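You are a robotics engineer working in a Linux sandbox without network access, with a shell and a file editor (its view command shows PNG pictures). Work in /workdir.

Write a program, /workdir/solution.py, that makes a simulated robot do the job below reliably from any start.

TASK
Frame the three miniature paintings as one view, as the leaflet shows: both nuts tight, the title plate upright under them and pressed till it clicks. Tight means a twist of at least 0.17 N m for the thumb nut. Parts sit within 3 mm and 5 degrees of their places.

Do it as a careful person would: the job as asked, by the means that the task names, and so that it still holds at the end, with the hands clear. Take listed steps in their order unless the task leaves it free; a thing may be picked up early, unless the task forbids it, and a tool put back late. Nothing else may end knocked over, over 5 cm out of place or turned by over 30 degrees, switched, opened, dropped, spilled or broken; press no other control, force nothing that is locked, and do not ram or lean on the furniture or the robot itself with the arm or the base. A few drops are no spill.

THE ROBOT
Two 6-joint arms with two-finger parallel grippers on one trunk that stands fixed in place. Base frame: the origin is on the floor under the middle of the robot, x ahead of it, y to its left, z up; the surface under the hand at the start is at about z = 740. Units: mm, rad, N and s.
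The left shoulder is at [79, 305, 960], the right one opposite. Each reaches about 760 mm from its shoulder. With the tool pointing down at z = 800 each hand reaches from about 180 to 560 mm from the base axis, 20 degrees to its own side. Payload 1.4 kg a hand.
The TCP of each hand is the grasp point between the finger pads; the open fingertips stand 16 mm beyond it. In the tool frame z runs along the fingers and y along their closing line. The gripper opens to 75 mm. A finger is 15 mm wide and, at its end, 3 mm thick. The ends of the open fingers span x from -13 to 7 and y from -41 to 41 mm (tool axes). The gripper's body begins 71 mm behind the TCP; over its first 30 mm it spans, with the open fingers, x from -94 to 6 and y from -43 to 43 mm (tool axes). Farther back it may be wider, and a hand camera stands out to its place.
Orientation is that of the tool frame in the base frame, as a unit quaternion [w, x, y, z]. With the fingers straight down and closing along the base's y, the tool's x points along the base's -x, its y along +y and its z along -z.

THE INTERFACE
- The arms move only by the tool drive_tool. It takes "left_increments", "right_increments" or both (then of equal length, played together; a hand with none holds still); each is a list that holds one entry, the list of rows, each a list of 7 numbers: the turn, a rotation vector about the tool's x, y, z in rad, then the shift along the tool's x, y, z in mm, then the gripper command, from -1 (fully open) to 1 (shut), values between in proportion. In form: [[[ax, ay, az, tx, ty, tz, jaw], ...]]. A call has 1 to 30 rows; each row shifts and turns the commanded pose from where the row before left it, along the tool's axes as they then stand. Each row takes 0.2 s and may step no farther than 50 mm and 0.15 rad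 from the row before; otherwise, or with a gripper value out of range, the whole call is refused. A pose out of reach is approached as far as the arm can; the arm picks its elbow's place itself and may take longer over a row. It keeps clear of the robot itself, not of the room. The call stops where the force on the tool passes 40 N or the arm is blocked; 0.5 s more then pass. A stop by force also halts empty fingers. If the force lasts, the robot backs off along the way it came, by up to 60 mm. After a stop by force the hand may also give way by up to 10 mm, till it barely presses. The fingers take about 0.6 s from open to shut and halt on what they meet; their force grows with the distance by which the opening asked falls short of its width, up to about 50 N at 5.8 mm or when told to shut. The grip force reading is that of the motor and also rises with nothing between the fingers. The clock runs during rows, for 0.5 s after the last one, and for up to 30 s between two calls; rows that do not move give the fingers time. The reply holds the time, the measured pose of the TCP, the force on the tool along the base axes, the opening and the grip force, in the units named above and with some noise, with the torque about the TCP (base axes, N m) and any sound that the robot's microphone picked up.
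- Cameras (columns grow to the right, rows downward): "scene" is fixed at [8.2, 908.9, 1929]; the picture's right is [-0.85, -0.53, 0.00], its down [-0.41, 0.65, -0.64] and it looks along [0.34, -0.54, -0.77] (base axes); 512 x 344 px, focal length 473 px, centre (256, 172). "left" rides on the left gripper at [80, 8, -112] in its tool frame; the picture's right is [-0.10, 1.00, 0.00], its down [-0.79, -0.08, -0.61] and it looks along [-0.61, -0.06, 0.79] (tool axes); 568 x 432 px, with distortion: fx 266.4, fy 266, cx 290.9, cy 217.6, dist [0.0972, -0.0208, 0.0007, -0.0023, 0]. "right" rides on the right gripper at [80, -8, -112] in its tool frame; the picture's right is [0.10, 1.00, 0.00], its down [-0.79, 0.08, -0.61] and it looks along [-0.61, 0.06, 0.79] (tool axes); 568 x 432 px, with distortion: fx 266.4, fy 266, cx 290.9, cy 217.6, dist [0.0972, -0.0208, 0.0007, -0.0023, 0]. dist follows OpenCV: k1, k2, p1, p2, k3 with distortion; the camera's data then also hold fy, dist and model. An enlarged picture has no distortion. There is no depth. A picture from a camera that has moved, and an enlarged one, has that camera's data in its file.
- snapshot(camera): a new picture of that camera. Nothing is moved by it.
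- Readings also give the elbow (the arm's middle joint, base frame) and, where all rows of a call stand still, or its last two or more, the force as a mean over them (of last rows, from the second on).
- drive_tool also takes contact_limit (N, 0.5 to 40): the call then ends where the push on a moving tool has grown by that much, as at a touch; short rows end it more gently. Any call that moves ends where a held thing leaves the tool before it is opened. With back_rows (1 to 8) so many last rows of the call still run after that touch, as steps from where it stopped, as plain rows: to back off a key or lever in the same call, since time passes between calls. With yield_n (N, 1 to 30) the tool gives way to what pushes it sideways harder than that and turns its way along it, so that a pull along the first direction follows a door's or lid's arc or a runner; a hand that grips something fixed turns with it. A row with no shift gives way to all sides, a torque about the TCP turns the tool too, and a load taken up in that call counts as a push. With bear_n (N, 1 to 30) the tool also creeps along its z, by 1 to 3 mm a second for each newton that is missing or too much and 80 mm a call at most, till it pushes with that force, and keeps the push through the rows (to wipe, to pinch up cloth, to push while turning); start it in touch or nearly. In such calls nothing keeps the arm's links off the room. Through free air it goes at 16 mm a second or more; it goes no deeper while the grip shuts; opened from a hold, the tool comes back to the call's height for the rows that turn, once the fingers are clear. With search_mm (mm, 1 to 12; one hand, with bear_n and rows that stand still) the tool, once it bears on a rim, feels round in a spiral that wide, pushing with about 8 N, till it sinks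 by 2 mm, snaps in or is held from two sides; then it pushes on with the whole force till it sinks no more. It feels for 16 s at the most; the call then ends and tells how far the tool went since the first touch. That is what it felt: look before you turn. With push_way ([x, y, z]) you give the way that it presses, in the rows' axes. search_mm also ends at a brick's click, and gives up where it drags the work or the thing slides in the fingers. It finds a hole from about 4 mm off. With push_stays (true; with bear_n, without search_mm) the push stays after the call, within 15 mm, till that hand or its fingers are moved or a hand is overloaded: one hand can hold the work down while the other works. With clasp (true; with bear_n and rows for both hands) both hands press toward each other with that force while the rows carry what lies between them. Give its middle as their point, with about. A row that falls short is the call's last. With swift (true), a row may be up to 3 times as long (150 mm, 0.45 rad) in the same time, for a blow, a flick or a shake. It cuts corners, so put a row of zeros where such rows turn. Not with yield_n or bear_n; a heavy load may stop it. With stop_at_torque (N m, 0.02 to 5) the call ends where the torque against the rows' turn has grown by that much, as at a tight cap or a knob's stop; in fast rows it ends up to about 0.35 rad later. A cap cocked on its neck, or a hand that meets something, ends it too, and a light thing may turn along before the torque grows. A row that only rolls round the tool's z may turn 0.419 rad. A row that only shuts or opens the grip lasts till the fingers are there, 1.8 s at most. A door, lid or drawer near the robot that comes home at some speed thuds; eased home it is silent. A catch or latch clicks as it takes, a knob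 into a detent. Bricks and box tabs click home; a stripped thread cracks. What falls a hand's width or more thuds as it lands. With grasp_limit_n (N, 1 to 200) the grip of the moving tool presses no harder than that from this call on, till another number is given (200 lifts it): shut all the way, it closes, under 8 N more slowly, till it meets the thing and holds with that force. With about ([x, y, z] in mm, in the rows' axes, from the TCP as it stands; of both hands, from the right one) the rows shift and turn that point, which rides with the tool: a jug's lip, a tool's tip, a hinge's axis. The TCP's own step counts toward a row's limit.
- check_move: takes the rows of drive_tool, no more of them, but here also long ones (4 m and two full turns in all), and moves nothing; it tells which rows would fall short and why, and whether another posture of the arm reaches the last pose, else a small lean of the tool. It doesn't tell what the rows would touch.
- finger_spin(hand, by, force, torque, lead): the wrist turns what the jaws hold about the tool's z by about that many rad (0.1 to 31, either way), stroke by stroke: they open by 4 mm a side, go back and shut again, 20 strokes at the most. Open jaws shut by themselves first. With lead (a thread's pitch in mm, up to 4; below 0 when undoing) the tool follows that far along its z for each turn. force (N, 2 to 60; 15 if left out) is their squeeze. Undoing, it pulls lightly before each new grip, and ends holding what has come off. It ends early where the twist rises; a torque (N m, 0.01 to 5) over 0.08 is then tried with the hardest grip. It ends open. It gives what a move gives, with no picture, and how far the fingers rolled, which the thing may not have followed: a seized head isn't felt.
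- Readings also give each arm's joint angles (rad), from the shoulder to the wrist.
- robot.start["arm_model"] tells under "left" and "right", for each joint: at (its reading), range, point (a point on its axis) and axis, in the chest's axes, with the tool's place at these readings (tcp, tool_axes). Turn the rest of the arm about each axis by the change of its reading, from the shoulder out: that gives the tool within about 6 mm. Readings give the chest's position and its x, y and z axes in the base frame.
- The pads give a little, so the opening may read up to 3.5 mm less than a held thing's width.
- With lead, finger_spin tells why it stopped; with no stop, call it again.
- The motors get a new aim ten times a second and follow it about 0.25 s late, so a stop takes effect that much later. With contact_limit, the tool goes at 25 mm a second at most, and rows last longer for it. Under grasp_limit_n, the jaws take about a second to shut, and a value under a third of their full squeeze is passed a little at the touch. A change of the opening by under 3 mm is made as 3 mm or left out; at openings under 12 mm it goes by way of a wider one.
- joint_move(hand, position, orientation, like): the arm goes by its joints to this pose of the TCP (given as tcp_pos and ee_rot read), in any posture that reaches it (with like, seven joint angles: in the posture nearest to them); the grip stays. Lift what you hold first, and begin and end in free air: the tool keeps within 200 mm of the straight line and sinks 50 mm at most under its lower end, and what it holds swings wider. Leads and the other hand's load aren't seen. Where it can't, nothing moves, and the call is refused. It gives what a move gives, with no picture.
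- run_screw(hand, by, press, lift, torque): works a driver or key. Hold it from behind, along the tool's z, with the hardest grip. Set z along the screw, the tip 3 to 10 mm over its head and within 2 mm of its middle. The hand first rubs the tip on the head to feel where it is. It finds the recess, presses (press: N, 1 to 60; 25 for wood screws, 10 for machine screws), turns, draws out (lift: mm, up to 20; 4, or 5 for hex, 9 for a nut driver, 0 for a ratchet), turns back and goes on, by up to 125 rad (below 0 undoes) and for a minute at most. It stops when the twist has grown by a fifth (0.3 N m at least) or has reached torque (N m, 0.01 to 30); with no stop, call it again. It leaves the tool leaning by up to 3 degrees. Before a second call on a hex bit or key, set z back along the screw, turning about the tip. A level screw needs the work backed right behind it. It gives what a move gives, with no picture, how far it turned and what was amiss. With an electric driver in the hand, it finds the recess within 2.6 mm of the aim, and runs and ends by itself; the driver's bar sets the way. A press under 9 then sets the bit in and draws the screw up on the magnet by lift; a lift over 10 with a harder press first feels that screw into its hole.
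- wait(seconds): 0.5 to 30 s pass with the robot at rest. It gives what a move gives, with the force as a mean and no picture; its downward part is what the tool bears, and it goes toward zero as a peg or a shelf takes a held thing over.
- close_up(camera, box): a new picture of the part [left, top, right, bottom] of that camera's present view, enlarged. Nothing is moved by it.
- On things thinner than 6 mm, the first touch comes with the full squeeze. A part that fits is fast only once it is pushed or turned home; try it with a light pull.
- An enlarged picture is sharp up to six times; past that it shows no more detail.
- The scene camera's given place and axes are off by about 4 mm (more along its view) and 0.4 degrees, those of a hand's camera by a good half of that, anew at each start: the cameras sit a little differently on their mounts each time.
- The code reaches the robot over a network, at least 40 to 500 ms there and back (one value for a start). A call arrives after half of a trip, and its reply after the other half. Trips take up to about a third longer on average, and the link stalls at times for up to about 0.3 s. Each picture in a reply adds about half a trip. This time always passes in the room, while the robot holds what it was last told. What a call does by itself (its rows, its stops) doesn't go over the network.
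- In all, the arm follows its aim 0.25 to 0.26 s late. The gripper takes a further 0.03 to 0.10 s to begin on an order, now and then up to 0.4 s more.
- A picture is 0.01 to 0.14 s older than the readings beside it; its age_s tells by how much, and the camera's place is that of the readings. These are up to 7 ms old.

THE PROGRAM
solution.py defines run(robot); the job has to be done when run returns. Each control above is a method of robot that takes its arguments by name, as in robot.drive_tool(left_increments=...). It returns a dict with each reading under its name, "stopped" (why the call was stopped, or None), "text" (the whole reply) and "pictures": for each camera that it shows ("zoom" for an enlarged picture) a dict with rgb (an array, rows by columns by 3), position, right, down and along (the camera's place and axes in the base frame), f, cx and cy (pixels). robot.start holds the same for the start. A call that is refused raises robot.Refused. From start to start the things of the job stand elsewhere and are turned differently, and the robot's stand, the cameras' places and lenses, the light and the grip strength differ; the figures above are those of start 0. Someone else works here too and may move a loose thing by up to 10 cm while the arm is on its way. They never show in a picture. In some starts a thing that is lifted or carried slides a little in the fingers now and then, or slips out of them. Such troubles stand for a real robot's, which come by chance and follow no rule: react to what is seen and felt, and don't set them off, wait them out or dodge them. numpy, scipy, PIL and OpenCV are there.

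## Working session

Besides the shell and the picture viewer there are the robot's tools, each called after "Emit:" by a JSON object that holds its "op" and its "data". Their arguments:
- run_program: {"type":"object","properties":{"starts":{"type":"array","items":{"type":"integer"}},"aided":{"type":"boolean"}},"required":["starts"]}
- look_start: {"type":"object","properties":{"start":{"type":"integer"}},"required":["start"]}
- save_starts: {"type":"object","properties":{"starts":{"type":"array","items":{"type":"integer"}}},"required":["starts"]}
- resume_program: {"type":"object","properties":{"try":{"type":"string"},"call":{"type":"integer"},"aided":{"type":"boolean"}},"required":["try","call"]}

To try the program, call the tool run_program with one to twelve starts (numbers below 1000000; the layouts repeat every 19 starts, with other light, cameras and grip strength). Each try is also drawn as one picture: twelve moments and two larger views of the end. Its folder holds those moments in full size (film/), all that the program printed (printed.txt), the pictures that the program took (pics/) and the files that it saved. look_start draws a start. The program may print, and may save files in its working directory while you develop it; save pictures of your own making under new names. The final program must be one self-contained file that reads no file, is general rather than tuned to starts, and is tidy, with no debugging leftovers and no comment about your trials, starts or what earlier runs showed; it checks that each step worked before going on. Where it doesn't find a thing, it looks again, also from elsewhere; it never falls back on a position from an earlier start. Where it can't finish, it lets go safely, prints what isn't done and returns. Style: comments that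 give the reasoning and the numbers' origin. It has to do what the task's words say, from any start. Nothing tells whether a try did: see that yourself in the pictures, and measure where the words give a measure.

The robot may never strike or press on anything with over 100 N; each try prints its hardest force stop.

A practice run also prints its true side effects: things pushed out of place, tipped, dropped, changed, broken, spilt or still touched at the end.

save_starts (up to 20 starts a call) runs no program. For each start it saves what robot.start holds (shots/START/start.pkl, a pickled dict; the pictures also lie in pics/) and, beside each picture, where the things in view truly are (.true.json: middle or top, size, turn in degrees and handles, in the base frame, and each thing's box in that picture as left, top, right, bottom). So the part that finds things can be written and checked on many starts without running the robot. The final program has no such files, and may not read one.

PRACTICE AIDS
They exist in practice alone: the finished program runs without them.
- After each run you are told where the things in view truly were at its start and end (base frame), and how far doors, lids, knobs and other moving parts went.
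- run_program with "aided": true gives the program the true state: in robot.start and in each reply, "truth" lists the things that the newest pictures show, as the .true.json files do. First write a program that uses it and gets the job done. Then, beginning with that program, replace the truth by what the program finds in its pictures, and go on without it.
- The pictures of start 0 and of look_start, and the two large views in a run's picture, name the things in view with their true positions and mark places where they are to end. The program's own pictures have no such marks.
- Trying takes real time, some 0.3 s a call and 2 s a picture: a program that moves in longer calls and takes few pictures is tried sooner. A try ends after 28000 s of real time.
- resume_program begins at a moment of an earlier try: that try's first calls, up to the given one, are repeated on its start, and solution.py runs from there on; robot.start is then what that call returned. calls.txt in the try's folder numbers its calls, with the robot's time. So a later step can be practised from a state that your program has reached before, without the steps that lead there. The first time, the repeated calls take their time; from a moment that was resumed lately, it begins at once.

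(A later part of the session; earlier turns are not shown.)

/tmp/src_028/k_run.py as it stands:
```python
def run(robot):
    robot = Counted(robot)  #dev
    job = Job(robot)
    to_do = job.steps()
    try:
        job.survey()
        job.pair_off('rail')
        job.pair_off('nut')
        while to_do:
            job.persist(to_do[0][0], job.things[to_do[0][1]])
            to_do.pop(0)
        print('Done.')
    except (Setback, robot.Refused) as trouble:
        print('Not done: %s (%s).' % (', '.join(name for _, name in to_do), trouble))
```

```bash
cd /workdir; cat src/g_things.py src/i_bench.py
```

```text
# ---------------------------------------------------------------------------------------------
# The parts, and how they are told apart and located in pictures.

HERE, HALF_TURN = np.eye(4), turn(2, np.pi)
ON_TABLE = [8, 8, 1.0, 0.006, 0.006, 0.15]  # how far off a thing seen in the map may be, along its six axes


# How a part is handled:
#   width, open   its width between the pads, and the opening to come down with
#   floor, bite   how high over its origin the fingertips end, and how far down its sides they must reach
#   spins         the number of ways round in which it can be taken
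#   spots         places along its x, the best first, counted away from the camera; final_spots: for putting it in
#   cant          how far (degrees) the hand may tip across it to take it
#   roll          how far it may be tipped that way while it is put in, by the play of its guides
#   entry         how far over its seat it meets what guides it; guides: the x of the points that do
#   play          how far it may lie from its place once it is on its guides
Grip = namedtuple('Grip', 'width open floor bite spins spots final_spots cant roll entry guides play', defaults=(2.2,))
PAINTING_GRIP = Grip(50, 62, 4, 5, 2, (0, -12, 12, -22, 22), (0, -12, 12), 12, 12, BLOCK_TOP - SEAT, (-25, 25), 3.0)
# A long rail is put on with one of its holes in the camera's view, which ends 85 mm from the pads.
LONG_GRIP = Grip(22, 34, 4, 7, 2, (0, -30, 30, -60, 60, -90, 90, -115, 115), (-70, -85, -105), 24, 12,
                 DOWEL_TOP - SEAT, (-STUD_X, STUD_X))
SHORT_GRIP = Grip(22, 34, 4, 7, 2, (0, -18, 18, -34, 34, -52, 52), (0, -18, 18, -34), 24, 0, STUD_TOP - SEAT, (-30, 30))
NUT_GRIP = Grip(24, 40, 3.5, 4, 24, (0,), (0,), 0, 0, STUD_TOP - SEAT - RAIL_HEIGHT - THREAD, (0,))
# The plate is held so high that the fingertips are still over the rail when its pins are in.
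PLATE_GRIP = Grip(15, 27, 16.2, 1, 2, (0, -12, 12), (0, -8, 8), 0, 8, 6, (-17, 17))
SMALL = NUT_GRIP, PLATE_GRIP


class Thing:
    """colours and size: how it shows in the map. goal: its place in the frame, if it has one.
    alike: the turns about z that change nothing about it."""

    def __init__(self, name, shape, colours, size, grip=None, goal=None, alike=(0.0,)):
        self.name, self.shape, self.colours, self.size, self.grip, self.goal = name, shape, colours, size, grip, goal
        self.alike = turn(2, np.array(alike))
        self.pose, self.placed = None, False
        self.last_seen = np.zeros(3)  # where to look for it first once it is lost
        self.just_found = False  # nothing has happened since it was last searched for
        self.turned = None  # how far a nut has been screwed on
        self.misses = 0  # how many times in a row the fingers have shut without it
        self.failures = []  # the arms and tool poses with which it could not be taken or put in

    def grudge(self, arm, tools):
        """A cost on tool poses like those that have failed."""
        return sum(4 * np.exp(-(length(untwist(inv(T) @ tools) / ([50] * 3 + [0.4] * 3))) ** 2)
                   for failed, T in self.failures if failed is arm)


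def all_things():
    """In the order in which they are looked for: small brass ones last, as others show brass, too."""
    both_ways, seat, top = (0, np.pi), shift(z=SEAT), shift(z=SEAT + RAIL_HEIGHT)
    sides = ('left', -STUD_X), ('right', STUD_X)
    things = [Thing(name, shape, ('rail', 'brass'), (302, 26), LONG_GRIP, seat @ shift(0, y), both_ways)
              for name, shape, y in (('plain rail', PLAIN_RAIL, DOWEL_Y), ('marked rail', MARKED_RAIL, -DOWEL_Y))]
    things += [Thing(colours[0] + ' painting', PAINTINGS[colours[0]], colours, (70, 50), PAINTING_GRIP, seat @ shift(x))
               for colours, x in ((('yellow', 'brass', 'wood', 'card'), -BLOCK_X), (('blue',), 0), (('green',), BLOCK_X))]
    things += [Thing('plate', PLATE_ON_REST, ('wood', 'brass', 'card'), (70, 42), PLATE_GRIP, top @ shift(0, -DOWEL_Y, -16))]
    things += [Thing(side + ' rail', SHORT_RAIL, ('rail',), (130, 24), SHORT_GRIP, seat @ shift(x) @ turn(2, np.pi / 2), both_ways)
               for side, x in sides]
    things += [Thing(side + ' nut', NUT, ('brass',), (22, 22), NUT_GRIP, top @ shift(x))
               for side, x in sides]
    return {thing.name: thing for thing in things}


def best_views(views, shape, T, count):
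    """The views that show the most of a shape's outline."""
    near = [v for v in views if v.shows(v.project(apply(T, shape.corners))).any()]
    return sorted(near, key=lambda v: -len(Outline(v, shape, T, (), 6).uv))[:count]


def colours_at(views, points):
    """Log-colours (rows, columns, 3) of upward faces at these points, and how well each was seen."""
    total, weight = np.zeros(points.shape), np.zeros(points.shape[:2]) + 1e-9
    for view in views:
        ray, uv = view.pose[:3, 3] - points, view.project(points)
        rgb = view.sample(uv)
        w = view.shows(uv) * (view.f * ray[..., 2] / length(ray) ** 2) ** 2 * np.where((rgb > view.white).any(-1), 0.1, 1)
        total, weight = total + w[..., None] * log_colour(rgb), weight + w
    return total / weight[..., None], weight


def patch_colour(views, T, xs, ys, z):
    colours, weight = colours_at(views, apply(T, np.stack(np.broadcast_arrays(xs, np.c_[ys], z), -1)))
    return (colours * weight[..., None]).sum((0, 1)) / weight.sum() if weight.max() > 1e-6 else np.full(3, np.nan)


def label_contrast(views, T):
    """How much bluer than its brown a long rail is in the middle, where the marked one is white; NaN if unseen."""
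    middle, beside = (patch_colour(views, T, xs, [-3, 0, 3], RAIL_HEIGHT) for xs in ([-6, -3, 0, 3, 6], [-45, -35, 35, 45]))
    return (middle - beside) @ [-1, 0, 1]


def sky_up(views, thing, T):
    """Above 0 if a painting's strip along its +y edge is the paler one, as each one's sky is."""
    top, bottom = (patch_colour(views, T, np.arange(-30, 31, 3), k * np.arange(15, 23), 16) for k in (1, -1))
    return np.nan_to_num((bottom - top) @ CHROMA @ unit(TINT[PAINT[thing.colours[0]]]))


def title_up(views, T):
    """Above 0 if the plate's lettering, which is less yellow than its brass, matches better upright."""
    cell = 0.2
    x, y = np.meshgrid(np.arange(-100, 101) * cell, np.arange(-25, 26) * cell)
    yellow = (colours_at(views, apply(T, np.stack([x, y, 0 * x + 20], -1)))[0] @ CHROMA[:, 1]).astype(np.float32)
    letters = np.zeros(x.shape, np.float32)
    for stroke in np.reshape(TITLE, (-1, 2, 2)):
        cv2.line(letters, *((stroke - (x[0, 0], y[0, 0])) / cell).round().astype(int).tolist(), -1, 5)
    yellow, letters = (cv2.GaussianBlur(v, (0, 0), 1) - cv2.GaussianBlur(v, (0, 0), 10) for v in (yellow, letters))
    upright, inverted = (cv2.matchTemplate(v, letters[5:-5, 5:-5], cv2.TM_CCOEFF_NORMED).max() for v in (yellow, yellow[::-1, ::-1]))
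    say('title %.2f %.2f' % (upright, inverted))  #dev
    return upright - inverted


def uprightness(views, thing, T):
    """Below 0 if a thing that has a top and a bottom looks turned by half a turn from T."""
    return sky_up(views, thing, T) if thing.grip is PAINTING_GRIP else title_up(views, T) if thing.grip is PLATE_GRIP else 0


def find_leaflet(views):
    table = TableMap(views, (0, 200), (500, 220), 3)
    white = table.share('card') * ~table.covered(BOARD, np.eye(4), 8)
    # Its white lower margin lies close above the table; behind that, the map shows its front smeared out.
    for score, T in table.match(white, table.share('table'), (420, 24), np.arange(-44, 45, 2) * DEG, 1, back=0):
        if score > 0.5:
            return refine(views, LEAFLET, T @ shift(0, -10), [6, 6, 0.3, 0.003, 0.003, 0.02], reaches=(12, 6), gap=12).pose
    return None


def locate(thing, views, table, others):
    """The fit of a thing on the table where the map shows one like it, apart from the other bodies."""
    taken = np.any([table.covered(shape, T, 5) for shape, T in others], axis=0)
    inside, ground = table.share(*thing.colours) * ~taken, np.maximum(table.bare, taken * table.seen)
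    step = min(14.0 / thing.size[0], 0.13)
    offsets = planar(12, 1.5, np.linspace(-1.5, 1.5, 7) * step if thing.shape is not NUT else (0.0,))
    best = Fit(None)
    for score, T in table.match(inside, ground, thing.size, np.arange(0, 0.1 if thing.shape is NUT else np.pi, step), 3):
        seen = best_views(views, thing.shape, T, 3) if score > max(0.3, best.score) else []
        for T in [T, T @ HALF_TURN][:1 + (thing.shape is PAINTINGS['green'])] if seen else []:
            # Far from the board the views disagree by up to 10 mm, so each is fitted on its own.
            fits = [max((refine([view], thing.shape, T, ON_TABLE, start=start, reaches=(8, 5, 3))
                         for start in search(view, thing.shape, T, offsets, keep=2)), key=lambda f: f.support, default=Fit(T))
                    for view in seen]
            fit = max(fits, key=lambda f: f.support * f.score)
            fit.score = np.sqrt(score * np.mean(sorted(f.score for f in fits)[-2:]))
            fit.parts = score, [f.score for f in fits]  #dev
            if fit.score > best.score and taken[table.covered(thing.shape, fit.pose)].mean() < 0.3:
                best = fit
    return best


def fit_near(view, shape, T, others, slack, spread=ON_TABLE, pivot=None):
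    """The fit of a shape that is up to `slack` mm from T across the pivot's z."""
    shown = Outline(view, shape, T, others, 10).points
    if len(shown) < 5:
        return Fit(T)
    scale = view.f / length(apply(inv(view.pose) @ T, shown)).mean()  # pixels to the mm
    step = max(slack / 7, 2 / scale)
    angles = np.arange(-3, 4) * min(step / length(shown - shown.mean(0)).max(), spread[5] / 2) if shape is not NUT else (0.0,)
    middle = (T if pivot is None else pivot).copy()
    middle[:3, 3] = apply(T, shown.mean(0))
    starts = search(view, shape, T, planar(slack, step, angles), others, middle, 2, max(step * scale * 0.7, 2)) + [T]
    reaches = np.geomspace(max(2 * scale, 1.5 * step * scale, 6), 3, 4).round()
    return max((refine([view], shape, T, spread, others, pivot, start, reaches) for start in starts), key=lambda f: f.support)
# ---------------------------------------------------------------------------------------------
# The bench: what is known of it, how the arms get about on it and how they look at it.

class Setback(Exception):
    """A step did not come out as meant; it may be tried again."""


# Survey poses, from an arm's foot: bearing (degrees, outward), distance, height, lean (degrees).
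# At that height the hand passes over the parts, and at that distance it stays short of the leaflet.
PARK = (55, 240, 20, -5)
SURVEY = [(40, 420, 0, 22), (8, 420, 0, 22), (-25, 420, 0, 22), (-55, 400, 0, 15), (-50, 250, 20, -5), (0, 250, 20, -5)]
SECOND_SURVEY = [(60, 400, 0, 15), (25, 340, 20, 25), (-10, 440, 0, 30), (-40, 440, 0, 30), (-70, 340, 20, 15), (-25, 280, 20, 5)]


class Bench:
    def __init__(self, robot):
        self.arms = [Arm(robot, name) for name in ('left', 'right')]
        self.things = all_things()
        self.leaflet = self.rest = None  # their poses; the rest counts on its own once the plate is off it
        self.setbacks, self.trouble = 0, None  # how many there were, and the last one until it is put right

    def bodies(self, *but):
        """All that is known to stand or lie on the table, but for these things."""
        fixed = [(shape, T) for shape, T in ((BOARD, HERE), (LEAFLET, self.leaflet), (REST, self.rest)) if T is not None]
        return fixed + [(t.shape, t.pose) for t in self.things.values() if t.pose is not None and t not in but]

    def obstacles(self, *but):
        arm = self.arms[0]
        return self.bodies(*but) + [(SHELF, arm.base @ inv(arm.foot))]

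    # ----- getting about

    @staticmethod
    def station(arm, bearing, distance, height, lean):
        return arm.base @ turn(2, bearing * DEG * arm.outward) @ shift(distance, 0, height) @ turn(1, -lean * DEG) @ DOWN

    def park(self, arm):
        if not arm.parked:
            self.go(arm, self.station(arm, *PARK))
            arm.parked = True

    def go(self, arm, goal, jaw=None):
        arm.jaw = arm.jaw if jaw is None else jaw
        path = route(arm, goal, self.obstacles(*(arm.load or ())[:1]))
        if path is None:
            raise Setback('no free way for the %s arm' % arm.name)
        arm.bias = np.zeros(6)
        trouble = arm.follow(path, 32 if arm.load else 46, rest=1)
        if trouble:
            raise Setback('the %s arm was stopped: %s' % (arm.name, trouble))

    def travel(self, arm, goal, jaw=None):
        """One arm works at a time; the other waits out of its way."""
        self.park(self.arms[arm is self.arms[0]])
        self.go(arm, goal, jaw)

    # ----- the first look round

    def sweep(self, arm, stations):
        """Pictures from these stations. After each setback they lie a little elsewhere, and so does the glare."""
        views = []
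        for bearing, *rest in stations:
            self.travel(arm, self.station(arm, bearing + 8 * np.sin(GOLDEN_ANGLE * self.setbacks), *rest), 75)
            views.append(arm.snapshot())
        return views

    def sight_board(self, arm, view, wide):
        """Fits the board in a view and lets the arm's model learn from it."""
        tool, others = arm.tool_at(arm.place(view).q), self.bodies()[1:]
        zoom = view.f / arm.lens.f
        starts = search(view, BOARD, HERE, planar(24, 3, np.arange(-6, 7, 2) * DEG), blur=3 * zoom) if wide else [HERE]
        reaches = np.geomspace(20 * zoom, 3, 5).round()
        fit = max((refine([view], BOARD, HERE, [15] * 3 + [0.07] * 3, others, tool, start, reaches) for start in starts),
                  key=lambda f: f.support, default=Fit(HERE))
        show_fit(fit, 'board')  #dev
        say('sight', '%.2f %d' % (fit.score, fit.support), pp(fit.pose))  #dev
        if fit.score > 0.35 and fit.support > 40:
            arm.learn(view, fit, tool)

    def find_board(self, arm, views):
        """Sets the arm's frame by the board."""
        table, stand, errors = TableMap([arm.place(v) for v in views], (50, 0), (550, 300), 8), arm.stand, arm.errors.copy()
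        for score, T in table.match(table.share('card', 'wood'), table.share('table'), (342, 170), np.arange(-24, 25, 4) * DEG, 3):
            arm.stand, arm.errors, arm.sightings = inv(T) @ stand, errors.copy(), []
            for view in best_views([arm.place(v) for v in views], BOARD, HERE, 5):
                self.sight_board(arm, view, len(arm.sightings) < 2)
            say('board %.2f' % score, len(arm.sightings), pp(arm.foot @ inv(arm.base)))  #dev
            if len(arm.sightings) >= 2 and np.sort(arm.misfit)[1] < 5:
                return True
        arm.stand, arm.errors, arm.sightings = stand, errors, []
        return False

    def board_views(self, arm):
        """Close views of the board. With the hand rolled far both ways, they tell the wrist's errors apart."""
        near_end = np.clip(arm.base[0, 3] / 2, -90, 90)
        points = np.stack(grid(near_end + np.arange(-90, 91, 30), np.arange(-80, 81, 40), [BOARD_TOP]), -1)
        for rolls in (-70, -90), (-20, 0, 20), (70, 90):
            pose = vantage(arm, points, self.obstacles(), rolls)
            if pose is not None:
                self.travel(arm, arm.within_reach(shift(z=max((90 if arm.sightings else 120) - pose[2, 3], 0)) @ pose))
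                yield arm.close_up(points, 1.5)

    def survey(self):
        """Finds the board with each hand's camera, then the leaflet, then the parts."""
        views, self.things, self.leaflet = {}, all_things(), None
        for arm in self.arms:
            arm.forget()
        for arm in self.arms:
            views[arm] = self.sweep(arm, SURVEY)
            arm.table_green = np.median([table_chroma(view)[0] for view in views[arm]])
            if not arm.fit_fingers(arm.close_up(apply(arm.pose, np.concatenate(finger_hulls(75)[::3])), masked=False)):
                arm.fit_fingers(arm.view(views[arm][1].picture, masked=False))
            self.park(arm)
        found = [arm for arm in self.arms if self.find_board(arm, views[arm])]
        for arm in self.arms:
            if not found:
                views[arm] += self.sweep(arm, SECOND_SURVEY)
                found = [arm] * self.find_board(arm, views[arm])
        if not found:
            raise Setback('the board was not found')
        for arm in self.arms:
            if arm not in found:
                arm.stand = found[0].base @ inv(found[0].foot) @ arm.foot
        self.leaflet = find_leaflet([arm.place(v) for arm in found for v in views[arm]])
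        if self.leaflet is None:
            raise Setback('the leaflet was not found')
        for arm in self.arms[::-1]:
            for view in self.board_views(arm):
                views[arm].append(view)
                if arm in found:
                    self.sight_board(arm, view, True)
            if arm not in found and not self.find_board(arm, views[arm]):
                raise Setback('the %s camera did not find the board' % arm.name)
            say('misfit', arm.misfit)  #dev
        views = [arm.place(v) for arm in self.arms for v in views[arm]]
        self.leaflet = refine(views, LEAFLET, self.leaflet, [6, 6, 0.3, 0.003, 0.003, 0.02], gap=12).pose
        things = list(self.things.values())
        if self.find(things, views) < 0.35:
            self.find(things, views + [view for arm in self.arms for view in self.sweep(arm, SECOND_SURVEY)])
        for kind in 'rail', 'nut':  # of two like parts, the one lying more to the left goes to the left
            left, right = self.things['left ' + kind], self.things['right ' + kind]
            if left.pose is not None and right.pose is not None and left.pose[0, 3] > right.pose[0, 3]:
                left.pose, right.pose = right.pose, left.pose

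    # ----- finding the parts

    def find(self, things, views, middle=(0, 50), reach=(720, 470)):
        """Looks for things in a map made from these views. Returns the lowest of their scores."""
        for view in views:
            view.hide([apply(inv(view.arm.place(view).pose) @ self.leaflet, LEAFLET.solids[0].points)], 2)
        table, scores = TableMap(views, middle, reach), []
        for thing in things:
            thing.pose = None
        for thing in things:
            fit = locate(thing, views, table, self.bodies())
            scores.append(fit.score)
            say('find', thing.name, '%.2f' % fit.score, fit.pose is not None and pp(fit.pose))  #dev
            if fit.score > 0.25:
                # Lettering cannot be read from afar; until it is, the plate is taken to face the robot.
                up = fit.pose[0, 0] if thing.grip is PLATE_GRIP else uprightness(views, thing, fit.pose)
                thing.pose = fit.pose @ HALF_TURN if up < 0 else fit.pose
        self.sort_long_rails(things, views)
        return min(scores)

    def sort_long_rails(self, sought, views):
        """The long rails differ by the label alone, so one may have been taken for the other."""
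        rails = plain, marked = self.things['plain rail'], self.things['marked rail']
        fresh = [rail in sought and rail.pose is not None for rail in rails]
        contrast = [label_contrast(views, rail.pose) if new else np.nan for rail, new in zip(rails, fresh)]
        say('labels', np.array(contrast))  #dev
        if np.isfinite(contrast).all():
            if contrast[0] > contrast[1]:
                plain.pose, marked.pose = marked.pose, plain.pose
        elif not plain.placed and (contrast[0] > 0.2 or contrast[1] < 0.1):
            plain.pose, marked.pose = marked.pose if fresh[1] else None, plain.pose if fresh[0] else None

    def seek(self, thing, around):
        """Looks for a thing that is not where it was thought: near a place first, then all over."""
        thing.pose, thing.last_seen, thing.just_found = None, around, True
        arms = sorted(self.arms, key=lambda arm: length(arm.base[:2, 3] - around[:2]))
        points = np.stack(grid(*[c + np.arange(-120, 121, 40) for c in around[:2]], [10]), -1)
        views = []
        for rolls in (0, -45, 45), (-90, -45), (45, 90):
            pose = vantage(arms[0], points, self.obstacles(), rolls, views[-1:])
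            if pose is not None:
                self.travel(arms[0], pose, 75)
                views.append(arms[0].snapshot())
                if self.find([thing], views, around[:2], (330, 330)) > 0.45 - 0.07 * len(views) and thing.pose is not None:
                    return
        for stations, arm in itertools.product((SURVEY, SECOND_SURVEY), arms):
            views += self.sweep(arm, stations)
            self.find([thing], views)
            if thing.pose is not None:
                return
        raise Setback('the %s was not found' % thing.name)

    def look(self, arm, thing, slack):
        """Fits a thing, which should be near the fingers, in a close picture."""
        spots = apply(thing.pose, skin(thing.shape))
        spots = spots[length(spots - apply(arm.pose, (0, 0, 30))) < 130]
        if not len(spots):
            return Fit(thing.pose), None
        view = arm.close_up(np.concatenate([spots + d for d in np.vstack([np.eye(3)[:2], -np.eye(3)[:2]]) * (slack + 2)]))
        askew = 0.01 if tilt(thing.pose) < 1e-3 else 0.06
        fit = fit_near(view, thing.shape, thing.pose, self.bodies(thing), slack, [8, 8, 3, askew, askew, 0.15])
        if fit.outlines:
            # One picture tells little of distance: bright rims blur, which puts things 0.8 mm too low on
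            # average and 3 mm in harsh light. So most of a small difference in height is not believed.
            middle = fit.outlines[0].points.mean(0)
            off = apply(fit.pose, middle)[2] - apply(thing.pose, middle)[2] + 0.8
            fit.pose = slid(fit.pose, view.pose[:3, 3], apply(fit.pose, middle), 0.8 - np.clip(0.7 * off, -2.5, 2.5))
        show_fit(fit, thing.name)  #dev
        say('look', thing.name, '%.2f %d' % (fit.score, fit.support), pp(inv(thing.pose) @ fit.pose))  #dev
        return fit, view
```

```bash
cd /workdir; cat src/h_plan.py src/k_run.py
```

```text
# ---------------------------------------------------------------------------------------------
# Planning: where to grip, with which arm, and where to set a thing down in between.

def hand_points(opening):
    """Points on the hand, in the tool's frame, and the distance that each is to keep."""
    table, points = np.array(FINGER[::-1], float), []
    for z in 16, 9, 2, -6, -18, -31, -45, -64:
        back, front, inner, outer = (np.interp(z, table[:, 0], table[:, k]) for k in range(1, 5))
        points += [(x, side * (opening / 2 + y), z, 1 + (16 - z) / 16) for x in np.linspace(back, front, 3 + (z < 0))
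                   for y in (inner, outer)[z > -10:] for side in (-1, 1)]
    points += [(x, y, z, 8) for x in (-94, -60, -26, 7) for y in (-43, 0, 43) for z in (-70, -101)]
    points += [(x, y, z, 12) for x, z in ((64, -124), (97, -99), (111, -117), (78, -143)) for y in (-29, 0, 29)]  # the camera
    points += [(40, 0, -125, 26), (-44, 0, -135, 46), (-44, 0, -190, 46)]  # its bracket and the wrist
    return np.array(points)[:, :3], np.array(points)[:, 3]


def skin(shape):
    """Points on a shape's lower and upper edges, no more than 12 mm apart."""
    low, high = shape.low, shape.high
    x, y, z = grid(np.linspace(low[0], high[0], int((high[0] - low[0]) / 12) + 2),
                   np.linspace(low[1], high[1], int((high[1] - low[1]) / 12) + 2), (low[2], high[2]))
    return np.stack([x, y, z], -1)


def clearance(points, keep, bodies, table=True):
    """For each set of points (sets, n, 3): the least of their distances from anything, less `keep`.
    It is exact up to 40 mm."""
    keep = np.broadcast_to(keep, points.shape[:-1])
    gaps = np.minimum(points[..., 2] - keep if table else np.full(keep.shape, 40.0), 40)
    for shape, T in bodies:
        corners = apply(T, shape.corners)
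        reach = (keep + 40)[..., None]
        near = ((points > corners.min(0) - reach) & (points < corners.max(0) + reach)).all(-1)
        for middle, half in shape.blocks if near.any() else ():
            out = abs(apply(inv(T @ middle), points[near])) - half
            gaps[near] = np.minimum(gaps[near], length(np.maximum(out, 0)) + np.minimum(out.max(-1), 0) - keep[near])
    return gaps.min(-1)


def hand_clearance(tools, opening, bodies):
    points, keep = hand_points(opening)
    return clearance(apply(tools, points), keep, bodies)


def strain(arm, tools):
    """A cost that grows as tool poses, and those 25 mm above them, come near the arm's limits."""
    room = np.minimum(arm.room(tools), arm.room(shift(z=25) @ tools))
    return np.where(room > 4, 3 * np.exp(-np.maximum(room - 4, 0) / 10), np.inf)


def ease(arm, tools, opening, bodies):
    """The cost of coming down on each of these tool poses, infinite where that cannot be done.
    The arm is soft, so a fingertip may come down on something in the last 3 mm."""
    cost = strain(arm, tools)
    can = np.isfinite(cost)
    if can.any():
        gap = np.min([hand_clearance(shift(z=z) @ tools[can], opening, bodies) for z in (3, 20)], axis=0)
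        cost[can] += np.where(gap > 0, 0.5 * np.exp(-np.maximum(gap, 0) / 2), np.inf)
    return cost


def grasps(thing, final):
    """Tool poses in a thing's frame, closing along its y, and what each costs. Lean is about the
    closing line, camera down if above 0; cant is about the thing's x, and gives a shallower bite.
    A final grasp is one fit for the assembly."""
    grip = thing.grip
    spots = grip.final_spots if final else grip.spots
    spin, x, lean, cant = grid(np.arange(grip.spins) * 2 * np.pi / grip.spins, spots, np.arange(-40, 56, 5) * DEG,
                               np.unique(np.linspace(-1, 1, 7) * grip.cant) * DEG)
    G = turn(2, spin) @ shift(x) @ turn(0, cant) @ turn(1, -lean) @ DOWN @ inv(PAD)
    tips = [(x, side * (grip.open / 2 + FINGER[0][4]), 16) for x in FINGER[0][1:3] for side in (-1, 1)]
    # At the greatest cant the lower fingertip is pressed on the table, along which it then closes.
    G[:, 2, 3] += grip.floor - (grip.floor + 1.8) * abs(cant) / max(grip.cant * DEG, 1e-9) - apply(G, tips)[..., 2].min(-1)
    bite = thing.shape.high[2] - apply(G, [(1, side * grip.width / 2, 16) for side in (-1, 1)])[..., 2].max(-1)
    cost = (lean / 0.7) ** 2 + abs(cant) * grip.width / 2 + ((x - spots[0]) / 70) ** 2
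    good = bite > grip.bite
    return G[good], cost[good] * (1.0 if final else 0.6)


def squared(thing, G):
    """Grasps once the squeeze has rolled the thing flat against the pads, about the top edge that
    the higher finger meets."""
    cant = np.arctan(G[..., 2, 1] / G[..., 1, 1]) * (thing.grip.cant > 0)
    edge = shift(0, np.sign(cant) * thing.grip.width / 2, thing.shape.high[2])
    G = edge @ turn(0, -cant) @ inv(edge) @ G
    G[..., 1, 3] *= cant == 0
    return G


def strokes(arm, nut, bodies):
    """For each lean of the hand, the longest clockwise stroke that an arm can give a nut on its stud:
    the cost, the grasp, the nut's pose at the stroke's start, and the angle."""
    G, cost = grasps(nut, True)
    plain = G[:, 1, 1] > 0.9999
    step = 6 * DEG
    poses = nut.goal @ shift(z=THREAD / 2) @ turn(2, -step * np.arange(120))
    found = []
    for grasp, lean_cost in zip(G[plain], cost[plain]):
        tools = poses @ grasp
        free = np.isfinite(ease(arm, tools, nut.grip.open, bodies)) & (arm.room(tools) > 10)
        run, longest, end = 0, 0, 0
        for k in range(len(free)):
            run = (run + 1) * free[k]
            longest, end = max((longest, end), (run, k))
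        if longest > 8:
            span = (longest - 1) * step
            found.append((4 / span + lean_cost, grasp, poses[end - longest + 1], span))
    return sorted(found, key=lambda v: v[0])


def endings(arm, thing, held, bodies):
    """For each way of holding a thing: the cost of putting it in, and the pose in which it is put.
    A hand that closes along the line of its reach gets out farther by tipping the thing."""
    grip = thing.grip
    share = np.linspace(-1, 1, 9) if grip.roll else np.zeros(1)
    roll, foot = share * grip.roll * DEG, shift(z=2 + 10 * (grip is PLATE_GRIP))
    rolled = shift(z=abs(np.sin(roll)) * grip.width / 2) @ foot @ turn(0, roll) @ inv(foot)
    goals = (thing.goal @ thing.alike[:, None] @ rolled).reshape(-1, 4, 4)
    cost = np.tile(abs(share) + 5 * share ** 2, len(thing.alike))[:, None] + np.array([ease(arm, goal @ held, grip.open, bodies) for goal in goals])
    return cost.min(0), goals[cost.argmin(0)]


def final_grasps(arm, thing, bodies):
    """The ways for an arm to put a thing in: arrays of costs, grasps and the thing's poses."""
    if thing.shape is NUT:  # it has to be given its first turn before it is let go
        spins = turn(2, np.arange(thing.grip.spins) * 2 * np.pi / thing.grip.spins)
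        found = [(np.full(len(spins), cost), spins @ grasp, start @ shift(z=THREAD / 2) @ inv(spins))
                 for cost, grasp, start, _ in strokes(arm, thing, bodies)]
        return [np.concatenate(v) for v in zip(*found)] or [np.zeros(0), np.zeros((0, 4, 4)), np.zeros((0, 4, 4))]
    G, cost = grasps(thing, True)
    putting, goals = endings(arm, thing, squared(thing, G), bodies)
    return cost + putting, G, goals


# An arm takes a thing by a grasp, at the cost `taking`, and sets it down at a pose.
Move = namedtuple('Move', 'cost taking arm grasp to final', defaults=(np.inf, np.inf, None, None, None, False))


def plan(arms, thing, bodies, holder=None):
    """The next move for a thing: straight into the frame, or to a spot on the table from which
    an arm can take it there more easily. It has no arm if the thing cannot be gripped.
    A thing that an arm holds already is given such a spot."""
    best, first, last = Move(), [], []

    def taking(arm, G):
        return ease(arm, thing.pose @ G, thing.grip.open, bodies + [(thing.shape, thing.pose)]) + thing.grudge(arm, thing.pose @ G)

    for arm in arms:
        putting, G, goals = final_grasps(arm, thing, bodies)
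        can = np.isfinite(putting)
        if can.any():
            putting, G, goals = putting[can] + thing.grudge(arm, goals[can] @ G[can]), G[can], goals[can]
            last += [(putting[k], arm, G[k]) for k in np.argsort(putting)[:16 * thing.grip.spins:thing.grip.spins]]
            total = putting + taking(arm, G)
            k = total.argmin()
            if not holder and total[k] < best.cost:
                best = Move(total[k], total[k] - putting[k], arm, G[k], goals[k], True)
        if not holder:
            G, cost = grasps(thing, False)
            cost += taking(arm, G)
            first += [(cost[k], arm, G[k]) for k in np.argsort(cost)[:120:4] if np.isfinite(cost[k])]
    if holder:
        return stage(thing, [(0, holder, holder.load[1])], last or [(0, holder, holder.load[1])], bodies, best)
    return best if thing.grip is PLATE_GRIP else stage(thing, first, last, bodies, best)  # the plate would topple off its pins


def stage(thing, first, last, bodies, best):
    """The move to the spot that suits one of the first grasps and one of the last, if that beats `best`.
    Both are lists of costs, arms and grasps."""
    first, last = sorted(first, key=lambda v: v[0])[:40], sorted(last, key=lambda v: v[0])[:24]
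    detour = 2.5
    if not (first and last) or best.cost < first[0][0] + last[0][0] + detour + 0.5:
        return best
    x, y, angle = grid(np.arange(-480, 481, 30), np.arange(-290, 60, 25), np.arange(0, 2 * np.pi, np.pi / 9))
    spots = shift(x, y) @ turn(2, angle)
    gap = clearance(apply(spots, skin(thing.shape)), 0, bodies, table=False)
    spots, cost = spots[gap > 14], detour + np.exp((14 - gap[gap > 14]) / 10)
    cost += length(spots[:, :3, 3] - thing.pose[:3, 3]) / 2000
    legs = [(c, arm, squared(thing, G)) for c, arm, G in first], last
    costs = [np.array([c + strain(arm, spots @ G) for c, arm, G in options]) for options in legs]
    cost += costs[0].min(0) + costs[1].min(0)
    order = np.argsort(cost)
    order = order[cost[order] < best.cost][:3000]
    for some in np.split(order, range(300, len(order), 300)) if len(order) else ():
        for options, table in zip(legs, costs):
            tools = spots[some] @ np.array([G for _, _, G in options])[table[:, some].argmin(0)]
            cost[some[hand_clearance(shift(z=3) @ tools, thing.grip.open + 6, bodies) < 0.3]] = np.inf
        k = some[cost[some].argmin()]
        if np.isfinite(cost[k]):
            return Move(cost[k], *first[costs[0][:, k].argmin()], spots[k])
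    return best


def hooks(thing, side, bearing):
    """Tool poses, in a thing's frame, with the shut fingertips just over its edge at this side
    (an angle) and the hand leaning toward `bearing`; and what each costs."""
    top = thing.shape.high[2]
    across = abs(np.sin(side)) > 0.5 or thing.shape is NUT
    half, spots = (thing.shape.high[1], thing.grip.spots) if across else (thing.shape.high[0], (0,))
    x, over, aside, lean, roll = grid(spots, (11, 8, 5), np.array([0, -20, 20]) * DEG, np.arange(20, 71, 5) * DEG,
                                      np.array([0, -40, 40, -60, 60, -75, 75, -90, 90, -105, 105]) * DEG)
    R = turn(2, bearing - side + aside) @ turn(1, -lean) @ turn(2, roll) @ DOWN
    edges = np.array([[(row[k], sign * row[4], row[0]) for k in (1, 2) for sign in (-1, 1)] for row in FINGER[:2]])
    points = apply(R, np.linspace(*edges, 15).reshape(-1, 3))
    points -= np.take_along_axis(points, points[..., 2:].argmin(1)[:, None], 1)  # from the lowest corner on
    resting = np.where(points[..., 0] + over[:, None] < 0, top - points[..., 2], 3).max(1)
    R = shift(*-apply(R, edges[0].mean(0)).T) @ R
    corners = apply(R, edges[0])
    corner = np.take_along_axis(corners, corners[..., 2:].argmin(1)[:, None], 1)[:, 0]
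    tools = turn(2, side) @ shift(half + over - corner[:, 0], x - corner[:, 1] / 2, resting - corner[:, 2]) @ R
    depth = top - resting
    cost = 6 / np.maximum(depth, 0.1) + (x / 60) ** 2 + (11 - over) / 6 + abs(aside)
    return tools[depth > 1], cost[depth > 1]


def plan_drag(arms, thing, bodies):
    """For a thing too far off to grip: how to hook it and where to draw it. The fingers' backs
    are no grippier than the table, so pressing on its top would not do."""
    best = Move()
    G, grasp_cost = grasps(thing, False)
    G, grasp_cost = G[grasp_cost < 1.5], grasp_cost[grasp_cost < 1.5]
    at_first = clearance(apply(thing.pose[None], skin(thing.shape)), 0, bodies, False)[0]
    for arm in arms:
        foot = apply(inv(thing.pose), arm.base[:3, 3])
        bearing = np.arctan2(-foot[1], -foot[0])
        sides = bearing + np.array([0, -0.6, 0.6]) if thing.shape is NUT else np.arange(4) * np.pi / 2
        for side in sides[np.cos(sides - bearing) > 0.3]:
            tools, cost = hooks(thing, side, bearing)
            cost += ease(arm, thing.pose @ tools, 0, bodies + [(thing.shape, shift(z=-8) @ thing.pose)])
            if not np.isfinite(cost).any():
                continue
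            off, far = grid(np.arange(-30, 31, 15) * DEG, np.arange(30, 170, 12))
            way = heading(thing.pose) + side + off
            ends = shift(-far * np.cos(way), -far * np.sin(way)) @ thing.pose
            gap = np.minimum.accumulate(clearance(apply(ends, skin(thing.shape)), 0, bodies, False).reshape(5, -1), 1).ravel()
            then = np.array([min((grasp_cost + strain(a, end @ G)).min() for a in arms) for end in ends])
            then = np.minimum(then, length(ends[:, :2, 3] - arm.base[:2, 3]) / 40) + far / 100 + 2 * abs(off) + 2 * np.exp(-gap / 8)
            then[gap < min(at_first - 1, 5)] = np.inf
            for total, i, k in sorted((cost[i] + then[k], i, k) for i in np.argsort(cost)[:12] for k in np.argsort(then)[:12]):
                if total >= best.cost:
                    break
                sweep = shift(*(np.linspace(0.1, 1, 10)[:, None] * (ends[k] - thing.pose)[:3, 3]).T) @ thing.pose @ tools[i]
                if np.isfinite(strain(arm, sweep)).all() and hand_clearance(sweep, 0, bodies).min() > 0:
                    best = Move(total, total, arm, tools[i], ends[k])
    return best


def route(arm, goal, bodies):
    """Joint readings that lead to a tool pose clear of everything, with a load kept level; or None."""
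    q = np.array([arm.q, arm.joints(goal)])
    frames = arm.tool_at(np.linspace(*q, int(abs(q[1] - q[0]).max() / 0.06) + 3))
    points, keep = hand_points(max(arm.opening, arm.jaw))
    grasp = np.eye(4)
    if arm.load:
        thing, grasp = arm.load
        extra = apply(inv(grasp), skin(thing.shape))
        points, keep = np.vstack([points, extra]), np.r_[keep, np.full(len(extra), 2.0)]
        frames = frames @ inv(grasp)
        frames[1:-1, :3, :3] = turn(2, heading(frames[1:-1]))[:, :3, :3]
    frames[:, 2, 3] = np.linspace(frames[0, 2, 3], frames[-1, 2, 3], len(frames))
    tools = frames[[0] * 6 + list(range(len(frames))) + [-1] * 6] @ grasp
    share = np.r_[np.arange(6) / 6, np.ones(len(frames)), np.arange(6)[::-1] / 6][:, None]
    inward = unit((arm.base[:3, 3] - tools[:, :3, 3]) * [1, 1, 0])
    # Detours rise, or draw in toward the arm's foot, before they travel; low ones come first, as a load may slip out.
    best, best_path = -6, None
    for lift, pull in sorted(itertools.product((0, 20, 45, 80, 130), (0, 40, 90, 150, 220)), key=lambda v: 2.5 * v[0] + v[1]):
        path = arm.joints(arm.within_reach(shift(*(share * (lift * UP + pull * inward)).T) @ tools))
        path[[0, -1]] = q
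        places = apply(arm.tool_at(path), points)
        gap = clearance(places, keep, bodies)
        way = np.r_[0, np.cumsum(length(np.diff(places, axis=0)).max(1))]
        spare = (gap - np.minimum(np.minimum(gap[0] + way / 8, gap[-1] + (way[-1] - way) / 8) - 2, 12)).min()
        if spare > best and abs(np.diff(path, axis=0)).max() < 0.6:
            best, best_path = spare, path
            if spare >= 0:
                break
    say('route', lift, pull, '%.1f' % best)  #dev
    return best_path


def vantage(arm, points, bodies, rolls=(0, -45, 45, -90, 90), unlike=()):
    """The tool pose from which the arm's camera sees these points best, and at a good angle to
    some other views; or None."""
    middle = points.mean(0)
    out = middle - arm.base[:3, 3]
    lean, roll, row, far = grid(np.arange(-20, 51, 10) * DEG, np.array(rolls) * DEG, (-0.45, -0.25, 0), (150, 190, 240, 300, 380))
    R = turn(2, np.arctan2(out[1], out[0])) @ turn(1, -lean) @ turn(2, roll) @ DOWN
    seen = apply(R @ arm.camera_in_tool() @ shift(0, row * far, far), (0, 0, 0))
    tools = shift(*(middle - seen).T) @ R
    cameras = tools @ arm.camera_in_tool()
    ray = cameras[:, None, :3, 3] - points
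    shown = arm.lens.shows(arm.lens.pixels(apply(inv(cameras), points)))
    worth = (shown * np.sqrt(np.maximum(ray[..., 2], 0)) / length(ray)).mean(1) * shown.mean(1) ** 2
    for view in unlike:
        worth *= np.minimum(length(np.cross(unit(ray.mean(1)), unit(view.pose[:3, 3] - middle))), 0.8) ** 2
    worth *= (arm.room(tools) > 10) & (hand_clearance(tools, 75, bodies) > 20)
    return tools[worth.argmax()] if worth.max() > 0 else None
def run(robot):
    robot = Counted(robot)  #dev
    job = Job(robot)
    to_do = job.steps()
    trouble = job.persist(job.survey)
    while to_do and not trouble:
        step, name = to_do[0]
        trouble = job.persist(step, job.things[name])
        to_do = to_do if trouble else to_do[1:]
    if job.persist(job.withdraw):
        print('The hands could not be taken clear.')
    print('Not done: %s (%s).' % (', '.join(name for _, name in to_do), trouble) if to_do else 'Done.')
```

```bash
cd /workdir; sed -n 1,290p src/j_job.py
```

```text
# ---------------------------------------------------------------------------------------------
# The job.

CARRY = STUD_TOP + 14  # the height of a load's underside on its way: over the studs, and no more
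IN_HAND = np.array([3, 3, 0.8, 0.02, 0.03, 0.12])  # how far a load may be off in the pads' plane, across it, and in turn
# The twist to be read on a tight nut: 0.17 N m is asked, friction reads as 0.1, and the reading scatters by 0.06.
TIGHT = 0.4


class Job(Bench):

    # ----- moving a thing over the table

    def approach(self, arm, thing, grasp, opening):
        """Hovers over a thing and takes its pose anew. False if it does not lie as was thought."""
        lowest = apply(thing.pose @ grasp, hand_points(opening)[0])[:, 2].min()
        height = apply(thing.pose, thing.shape.corners)[:, 2].max() + 22 - lowest
        thing.failures.append((arm, thing.pose @ grasp))  # until the hand has got there
        self.travel(arm, arm.within_reach(shift(z=height) @ thing.pose @ grasp), opening)
        fit, view = self.look(arm, thing, 9)
        fresh, thing.just_found = thing.just_found, False
        if fit.score > 0.2 or not fresh:  # else this is a poor place to look from
            thing.failures.pop()
        # Not all of a long rail is in view, so one that has been moved at all may have been moved far.
        moved = thing.grip is LONG_GRIP and length(((fit.pose - thing.pose) @ grasp @ PAD)[:2, 3]) > 5
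        if fit.score <= (0.2 if fresh else 0.3) or (moved and not fresh):
            self.seek(thing, thing.pose[:3, 3])
            return False
        inverted = uprightness([view], thing, fit.pose) < -0.1
        thing.pose = fit.pose @ HALF_TURN if inverted else fit.pose
        return not inverted

    def drag(self, thing, move):
        arm, way = move.arm, (move.to - thing.pose)[:3, 3]
        say('DRAG', thing.name, arm.name, '%.1f' % move.cost, way)  #dev
        if not self.approach(arm, thing, move.grasp, 0):
            return
        hook = thing.pose @ move.grasp
        arm.arrive(shift(z=14) @ hook, (2, 4), tries=3)
        # The arm gives 6 mm to the newton out there. A shallow hook needs 3 N to hold, a deep one less.
        depth = apply(thing.pose, thing.shape.high)[2] - apply(hook, hand_points(0)[0])[:, 2].min()
        hook = shift(z=-np.clip(26 - 1.5 * depth, 10, 22)) @ hook
        arm.glide(hook, shift(*(way + 8 * unit(way))) @ hook, speed=8)
        arm.glide(shift(z=70) @ arm.target, speed=25)
        self.seek(thing, thing.pose[:3, 3] + way)

    @staticmethod
    def holds(arm):
        """The pads give, so the opening reads up to 3.5 mm less than the width between them."""
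        return arm.load is not None and arm.jaw < 1 and -5 < arm.opening - arm.load[0].grip.width < 4

    def check_hold(self, arm):
        if not self.holds(arm):
            raise Setback('the %s slipped out' % arm.load[0].name)

    def pick(self, thing, move):
        """Takes a thing up. False if it does not lie as was thought."""
        arm = move.arm
        if not self.approach(arm, thing, move.grasp, thing.grip.open):
            return False
        pose = shift(z=-0.7 * min(thing.misses, 3)) @ thing.pose @ move.grasp
        arm.arrive(shift(z=thing.shape.high[2]) @ pose, (1.8, 2), tries=3)
        arm.glide(pose, speed=6)
        aside, up = arm.miss(pose, [PAD[:3, 3]])
        height = 1.0 if thing.grip is PLATE_GRIP else 1.6  # the plate is but 4 mm thick
        if abs(up[0]) > height or aside > 3:
            arm.arrive(pose, (2.5, height))
        arm.grip(0, grasp_limit_n=200)
        # The fingers centre the thing and square it; along and up, it sits as the hand came to rest.
        off = apply(inv(thing.pose) @ arm.pose @ PAD, (0, 0, 0)) - apply(move.grasp @ PAD, (0, 0, 0))
        closing = unit(move.grasp[:3, 1] * [1, 1, 0])
        slanted = shift(*(off - closing * (off @ closing))) @ move.grasp
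        arm.taken = squared(thing, slanted), slanted
        arm.load = thing, arm.taken[0]
        say('gripped', thing.name, arm.opening, off)  #dev
        if not self.holds(arm):
            arm.load = None
            thing.misses += 1
            thing.failures.append((arm, pose))
            raise Setback('the fingers missed the %s' % thing.name)
        thing.misses = 0
        if thing.shape is PLATE_ON_REST:
            thing.shape, self.rest = PLATE, thing.pose
        arm.glide(shift(z=25) @ pose, arm.within_reach(shift(z=max(CARRY - thing.pose[2, 3], 30)) @ pose), speed=20)
        self.check_hold(arm)
        self.inspect(arm)
        return True

    def carry(self, arm, pose):
        self.travel(arm, arm.within_reach(pose @ arm.load[1]))
        self.check_hold(arm)

    def release(self, arm, rise):
        thing, grasp = arm.load
        thing.pose, arm.load = arm.pose @ inv(grasp), None
        arm.grip(thing.grip.open)
        arm.glide(shift(z=20) @ arm.pose, arm.within_reach(shift(z=rise) @ arm.pose), speed=15)

    def set_down(self, arm, spot):
        thing, grasp = arm.load
        pose = shift(z=-thing.shape.low[2]) @ spot
        self.carry(arm, shift(z=45) @ pose)
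        arm.arrive(shift(z=10) @ pose @ grasp, (3, 3), tries=2)
        arm.glide(shift(z=-4) @ pose @ grasp, speed=5)
        arm.relax()
        self.check_hold(arm)
        self.release(arm, 45)
        thing.pose = shift(*thing.pose[:2, 3], pose[2, 3]) @ turn(2, heading(thing.pose))

    def set_aside(self, arm):
        """Lays the load on the table, where it can be taken anew."""
        thing, grasp = arm.load
        thing.pose = arm.pose @ inv(grasp)
        move = plan(self.arms, thing, self.obstacles(thing), arm)
        if move.arm is None:
            raise Setback('no room to lay the %s down' % thing.name)
        self.set_down(arm, move.to)

    def bring(self, arm, goal):
        """Carries the load over its place. Returns the pose in which to put it in, as it lies in the fingers."""
        thing, grasp = arm.load
        if thing.shape is not NUT:
            cost, goals = endings(arm, thing, grasp[None], self.obstacles(thing))
            goal = goals[0] if np.isfinite(cost[0]) else goal
        if arm.room(goal @ grasp) < 0 and thing.grip is not PLATE_GRIP:
            raise Setback('the %s lies badly in the fingers' % thing.name)
        self.carry(arm, shift(z=max(thing.grip.entry + 14, CARRY - 12 - goal[2, 3])) @ goal)
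        return goal

    def fetch(self, thing):
        """Gets a thing into a hand that can put it in, over its place. Returns the arm and the pose to put it in."""
        for arm in filter(self.holds, self.arms):  # left from a setback
            if thing.grip is PLATE_GRIP:  # it would topple if it were set down
                return arm, self.bring(arm, thing.goal)
            self.set_aside(arm)
        for _ in range(10):
            if thing.pose is None:
                self.seek(thing, thing.last_seen)
            thing.pose, bodies = levelled(thing.pose), self.obstacles(thing)
            move = plan(self.arms, thing, bodies)
            say('PLAN', thing.name, move.arm and (move.arm.name, move.final, '%.1f' % move.cost, pp(move.grasp), pp(move.to)))  #dev
            # Drawing the plate near would take its rest along, so that is the last resort.
            awkward = move.taking > (1e9 if thing.grip is PLATE_GRIP else 3.5) and thing.pose[2, 3] < 4
            pull = plan_drag(self.arms, thing, bodies) if awkward else Move()
            if pull.cost < move.taking:
                self.drag(thing, pull)
            elif move.arm is None:
                around, thing.pose = thing.pose[:3, 3], None
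                thing.last_seen = around
                raise Setback('the %s cannot be gripped where it lies' % thing.name)
            elif self.pick(thing, move):
                if move.final:
                    return move.arm, self.bring(move.arm, move.to)
                self.set_down(move.arm, move.to)
        raise Setback('the %s could not be brought within reach' % thing.name)

    # ----- seeing where the load is

    def sight(self, arm):
        """A picture whose camera is placed by the frame as far as it is built."""
        view, placed = arm.snapshot(), [t for t in self.things.values() if t.placed]
        if arm.load:
            arm.load[0].pose = arm.pose @ inv(arm.load[1])
        frame = Shape(BOARD.solids + [Solid(apply(t.pose, s.points), s.paint) for t in placed for s in t.shape.solids])
        fits = [refine([view], frame, HERE, [2.5] * 3 + [0.01] * 3, self.bodies(*placed)[1:], arm.pose, reaches=reaches, gap=5)
                for reaches in ((9, 6, 4, 3), (4, 3))]
        # The arm's model is good to a few mm, so a fit that is far from it has taken one edge for another.
        moved = [length(((fit.pose - HERE) @ arm.pose)[:3, 3]) for fit in fits]
        fit, moved = max(zip(fits, moved), key=lambda v: v[0].support * np.exp(-(v[1] / 12) ** 2))
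        show_fit(fit, 'board')  #dev
        say('board %.2f %d' % (fit.score, fit.support), pp(inv(arm.pose) @ fit.pose @ arm.pose), [int(f.support) for f in fits])  #dev
        if fit.score > 0.3 and fit.support > 25 and moved < 7:
            arm.learn(view, fit, arm.pose)
            view.pose = inv(fit.pose) @ view.pose
        view.tool = view.pose @ inv(arm.camera_in_tool())
        return view

    def inspect(self, arm):
        """Sees how the load lies in the fingers: as it was taken, or else as it has slid since."""
        thing, grasp = arm.load
        spots = apply(inv(grasp), skin(thing.shape))
        spots = spots[length(spots) < 100]
        view = arm.close_up(apply(arm.pose, np.vstack([spots + 6, spots - 6])))
        tool, others, small = arm.pose, self.bodies(thing), thing.grip in SMALL
        pivot = tool @ PAD @ turn(0, np.pi / 2)
        # A small part shows too little to tell its tilt, but the pads have squared it.
        guesses = [(arm.taken[0], 4, IN_HAND * ([1, 1, 0.5, 0.3, 0.3, 0.3] if small else 1))]
        canted = abs(arm.taken[0] - arm.taken[1])[:3, :3].max() > 0.05
        guesses += [(arm.taken[1], 4, 3 * IN_HAND)] * int(canted) + [(grasp, 4, 3 * IN_HAND), (grasp, 14, 3 * IN_HAND)]
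        fit, chosen = Fit(None), 0
        for k, (guess, slack, spread) in enumerate(guesses):
            other = fit_near(view, thing.shape, tool @ inv(guess), others, slack, spread, pivot)
            if other.support > (1.25 if small else 1.1) * fit.support:
                fit, chosen = other, k
            if fit.score > 0.7 and k >= canted:
                break
        show_fit(fit, 'held ' + thing.name)  #dev
        say('held %.2f %d' % (fit.score, fit.support), chosen, fit.pose is not None and pp(arm.taken[0] @ inv(tool) @ fit.pose))  #dev
        if fit.score < 0.2:
            raise Setback('the %s was not seen in the fingers' % thing.name)
        if thing.grip is PLATE_GRIP and chosen == 0:  # its distance from the camera is better known than seen
            seen, known = (apply(T, 20 * UP) for T in (fit.pose, tool @ inv(arm.taken[0])))
            fit.pose = slid(fit.pose, view.pose[:3, 3], seen, (known - seen)[2])
        arm.load = thing, inv(fit.pose) @ tool

    def measure(self, arm, goal):
        """Returns the pose, as the arm reckons it, at which the tool would have the load at its goal."""
        self.check_hold(arm)
        self.inspect(arm)
        view = self.sight(arm)
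        say('to goal', pp(inv(goal) @ view.tool @ inv(arm.load[1])))  #dev
        return arm.pose @ inv(view.tool) @ goal @ arm.load[1]

    def gauge(self, arm, goal):
        """Stands the plate on the rail, beside its holes. Its height is then known, and with that how deep
        it lies in the fingers; the camera looks aslant, so an error in that is one sideways, too."""
        plate = arm.load[0]
        stand = shift(7 * np.sign(arm.base[0, 3]), 0, plate.grip.entry) @ goal
        tool = self.measure(arm, stand)
        arm.arrive(shift(z=6) @ tool, (2, 3), tries=2)
        arm.glide(shift(z=-3) @ tool, speed=3)
        arm.push(shift(z=arm.height(tool)) @ tool, 2)
        self.check_hold(arm)
        self.inspect(arm)
        view = self.sight(arm)
        seen = view.tool @ inv(arm.load[1])
        rise = np.clip((apply(stand, 10 * UP) - apply(seen, 10 * UP))[2], -4, 4)
        grasp = inv(slid(seen, view.pose[:3, 3], apply(seen, 20 * UP), rise)) @ view.tool
        arm.load, arm.taken = (plate, grasp), (grasp, grasp)
        below = 16 - apply(grasp, np.concatenate(finger_hulls(arm.opening)[:2]))[:, 2].min()
        say('gauge', '%.1f below %.1f' % (rise, below), pp(inv(stand) @ seen), truth_of('title'))  #dev
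        arm.relax()
        if below > 3:  # the fingertips would meet the rail before the pins are half in
            self.release(arm, 40)
            raise Setback('the plate lay too deep in the fingers')
        arm.glide(shift(z=10) @ tool, speed=8)

    # ----- putting a thing in its place

    @staticmethod
    def guides(arm):
        """The points of the load that meet its guides, in the tool's frame."""
        return apply(inv(arm.load[1]), [(x, 0, 0) for x in arm.load[0].grip.guides])

    def line_up(self, arm, goal):
        """Brings the load to just over what guides it. Returns the tool's pose for the seat."""
        grip = arm.load[0].grip
        over, near = shift(z=grip.entry + 3), 1.3 if grip is PAINTING_GRIP else 0.9
        for look in range(4):
            seat = self.measure(arm, goal)
            aside, up = arm.miss(over @ seat, self.guides(arm))
            if look and aside < near + 0.25 * look and abs(up).max() < 3:
                break
            arm.arrive(over @ seat, (near, 1.8), self.guides(arm), 3)
        return seat

    @staticmethod
    def sink(arm, seat):
        """Lets the load down in steps, feeling for the way where it sticks. Returns the height that is left."""
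        entry = arm.load[0].grip.entry
        reached = entry + 3
        while reached > 2.5:
            before, level = reached, max(reached - 9, 0)
            arm.glide(shift(z=level) @ seat, speed=3)
            reached = arm.height(seat)
            say('level %.1f' % level, apply(arm.pose, PAD[:3, 3]) - apply(seat, PAD[:3, 3]), force(arm))  #dev
            if reached > level + 2:  # once on its guides it cannot stray, so it is swayed harder
                arm.push(shift(z=reached - 1) @ seat, 2.5, sway=4 if reached > entry - 4 else 8)
                reached = arm.height(seat)
                say('swayed', apply(arm.pose, PAD[:3, 3]) - apply(seat, PAD[:3, 3]), force(arm))  #dev
            if reached > before - 3:
                return reached
        arm.push(seat, 3)
        return arm.height(seat)

    def lower(self, arm, goal):
        """Lowers the load onto its guides and down to its seat."""
        thing = arm.load[0]
        entry, each = thing.grip.entry, 3 if thing.grip in SMALL else 1
        # A long rail that is held tipped binds on its dowels; it slides home once it is let go.
        enough = entry - 7 if thing.grip is LONG_GRIP and tilt(goal) > 5 * DEG else min(entry / 2, 5)
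        stale = True
        for attempt in range(4 * each):
            if stale or attempt % each == 0:
                if thing.grip is PLATE_GRIP:
                    self.gauge(arm, goal)
                seat = aim = self.line_up(arm, goal)
            if attempt:  # the place may have been seen wrong, so further tries are spread round it
                aim = turn(2, GOLDEN_ANGLE * attempt)[:3, 0] * min(0.9 * attempt ** 0.5, 3)
                aim = shift(*aim) @ seat
```

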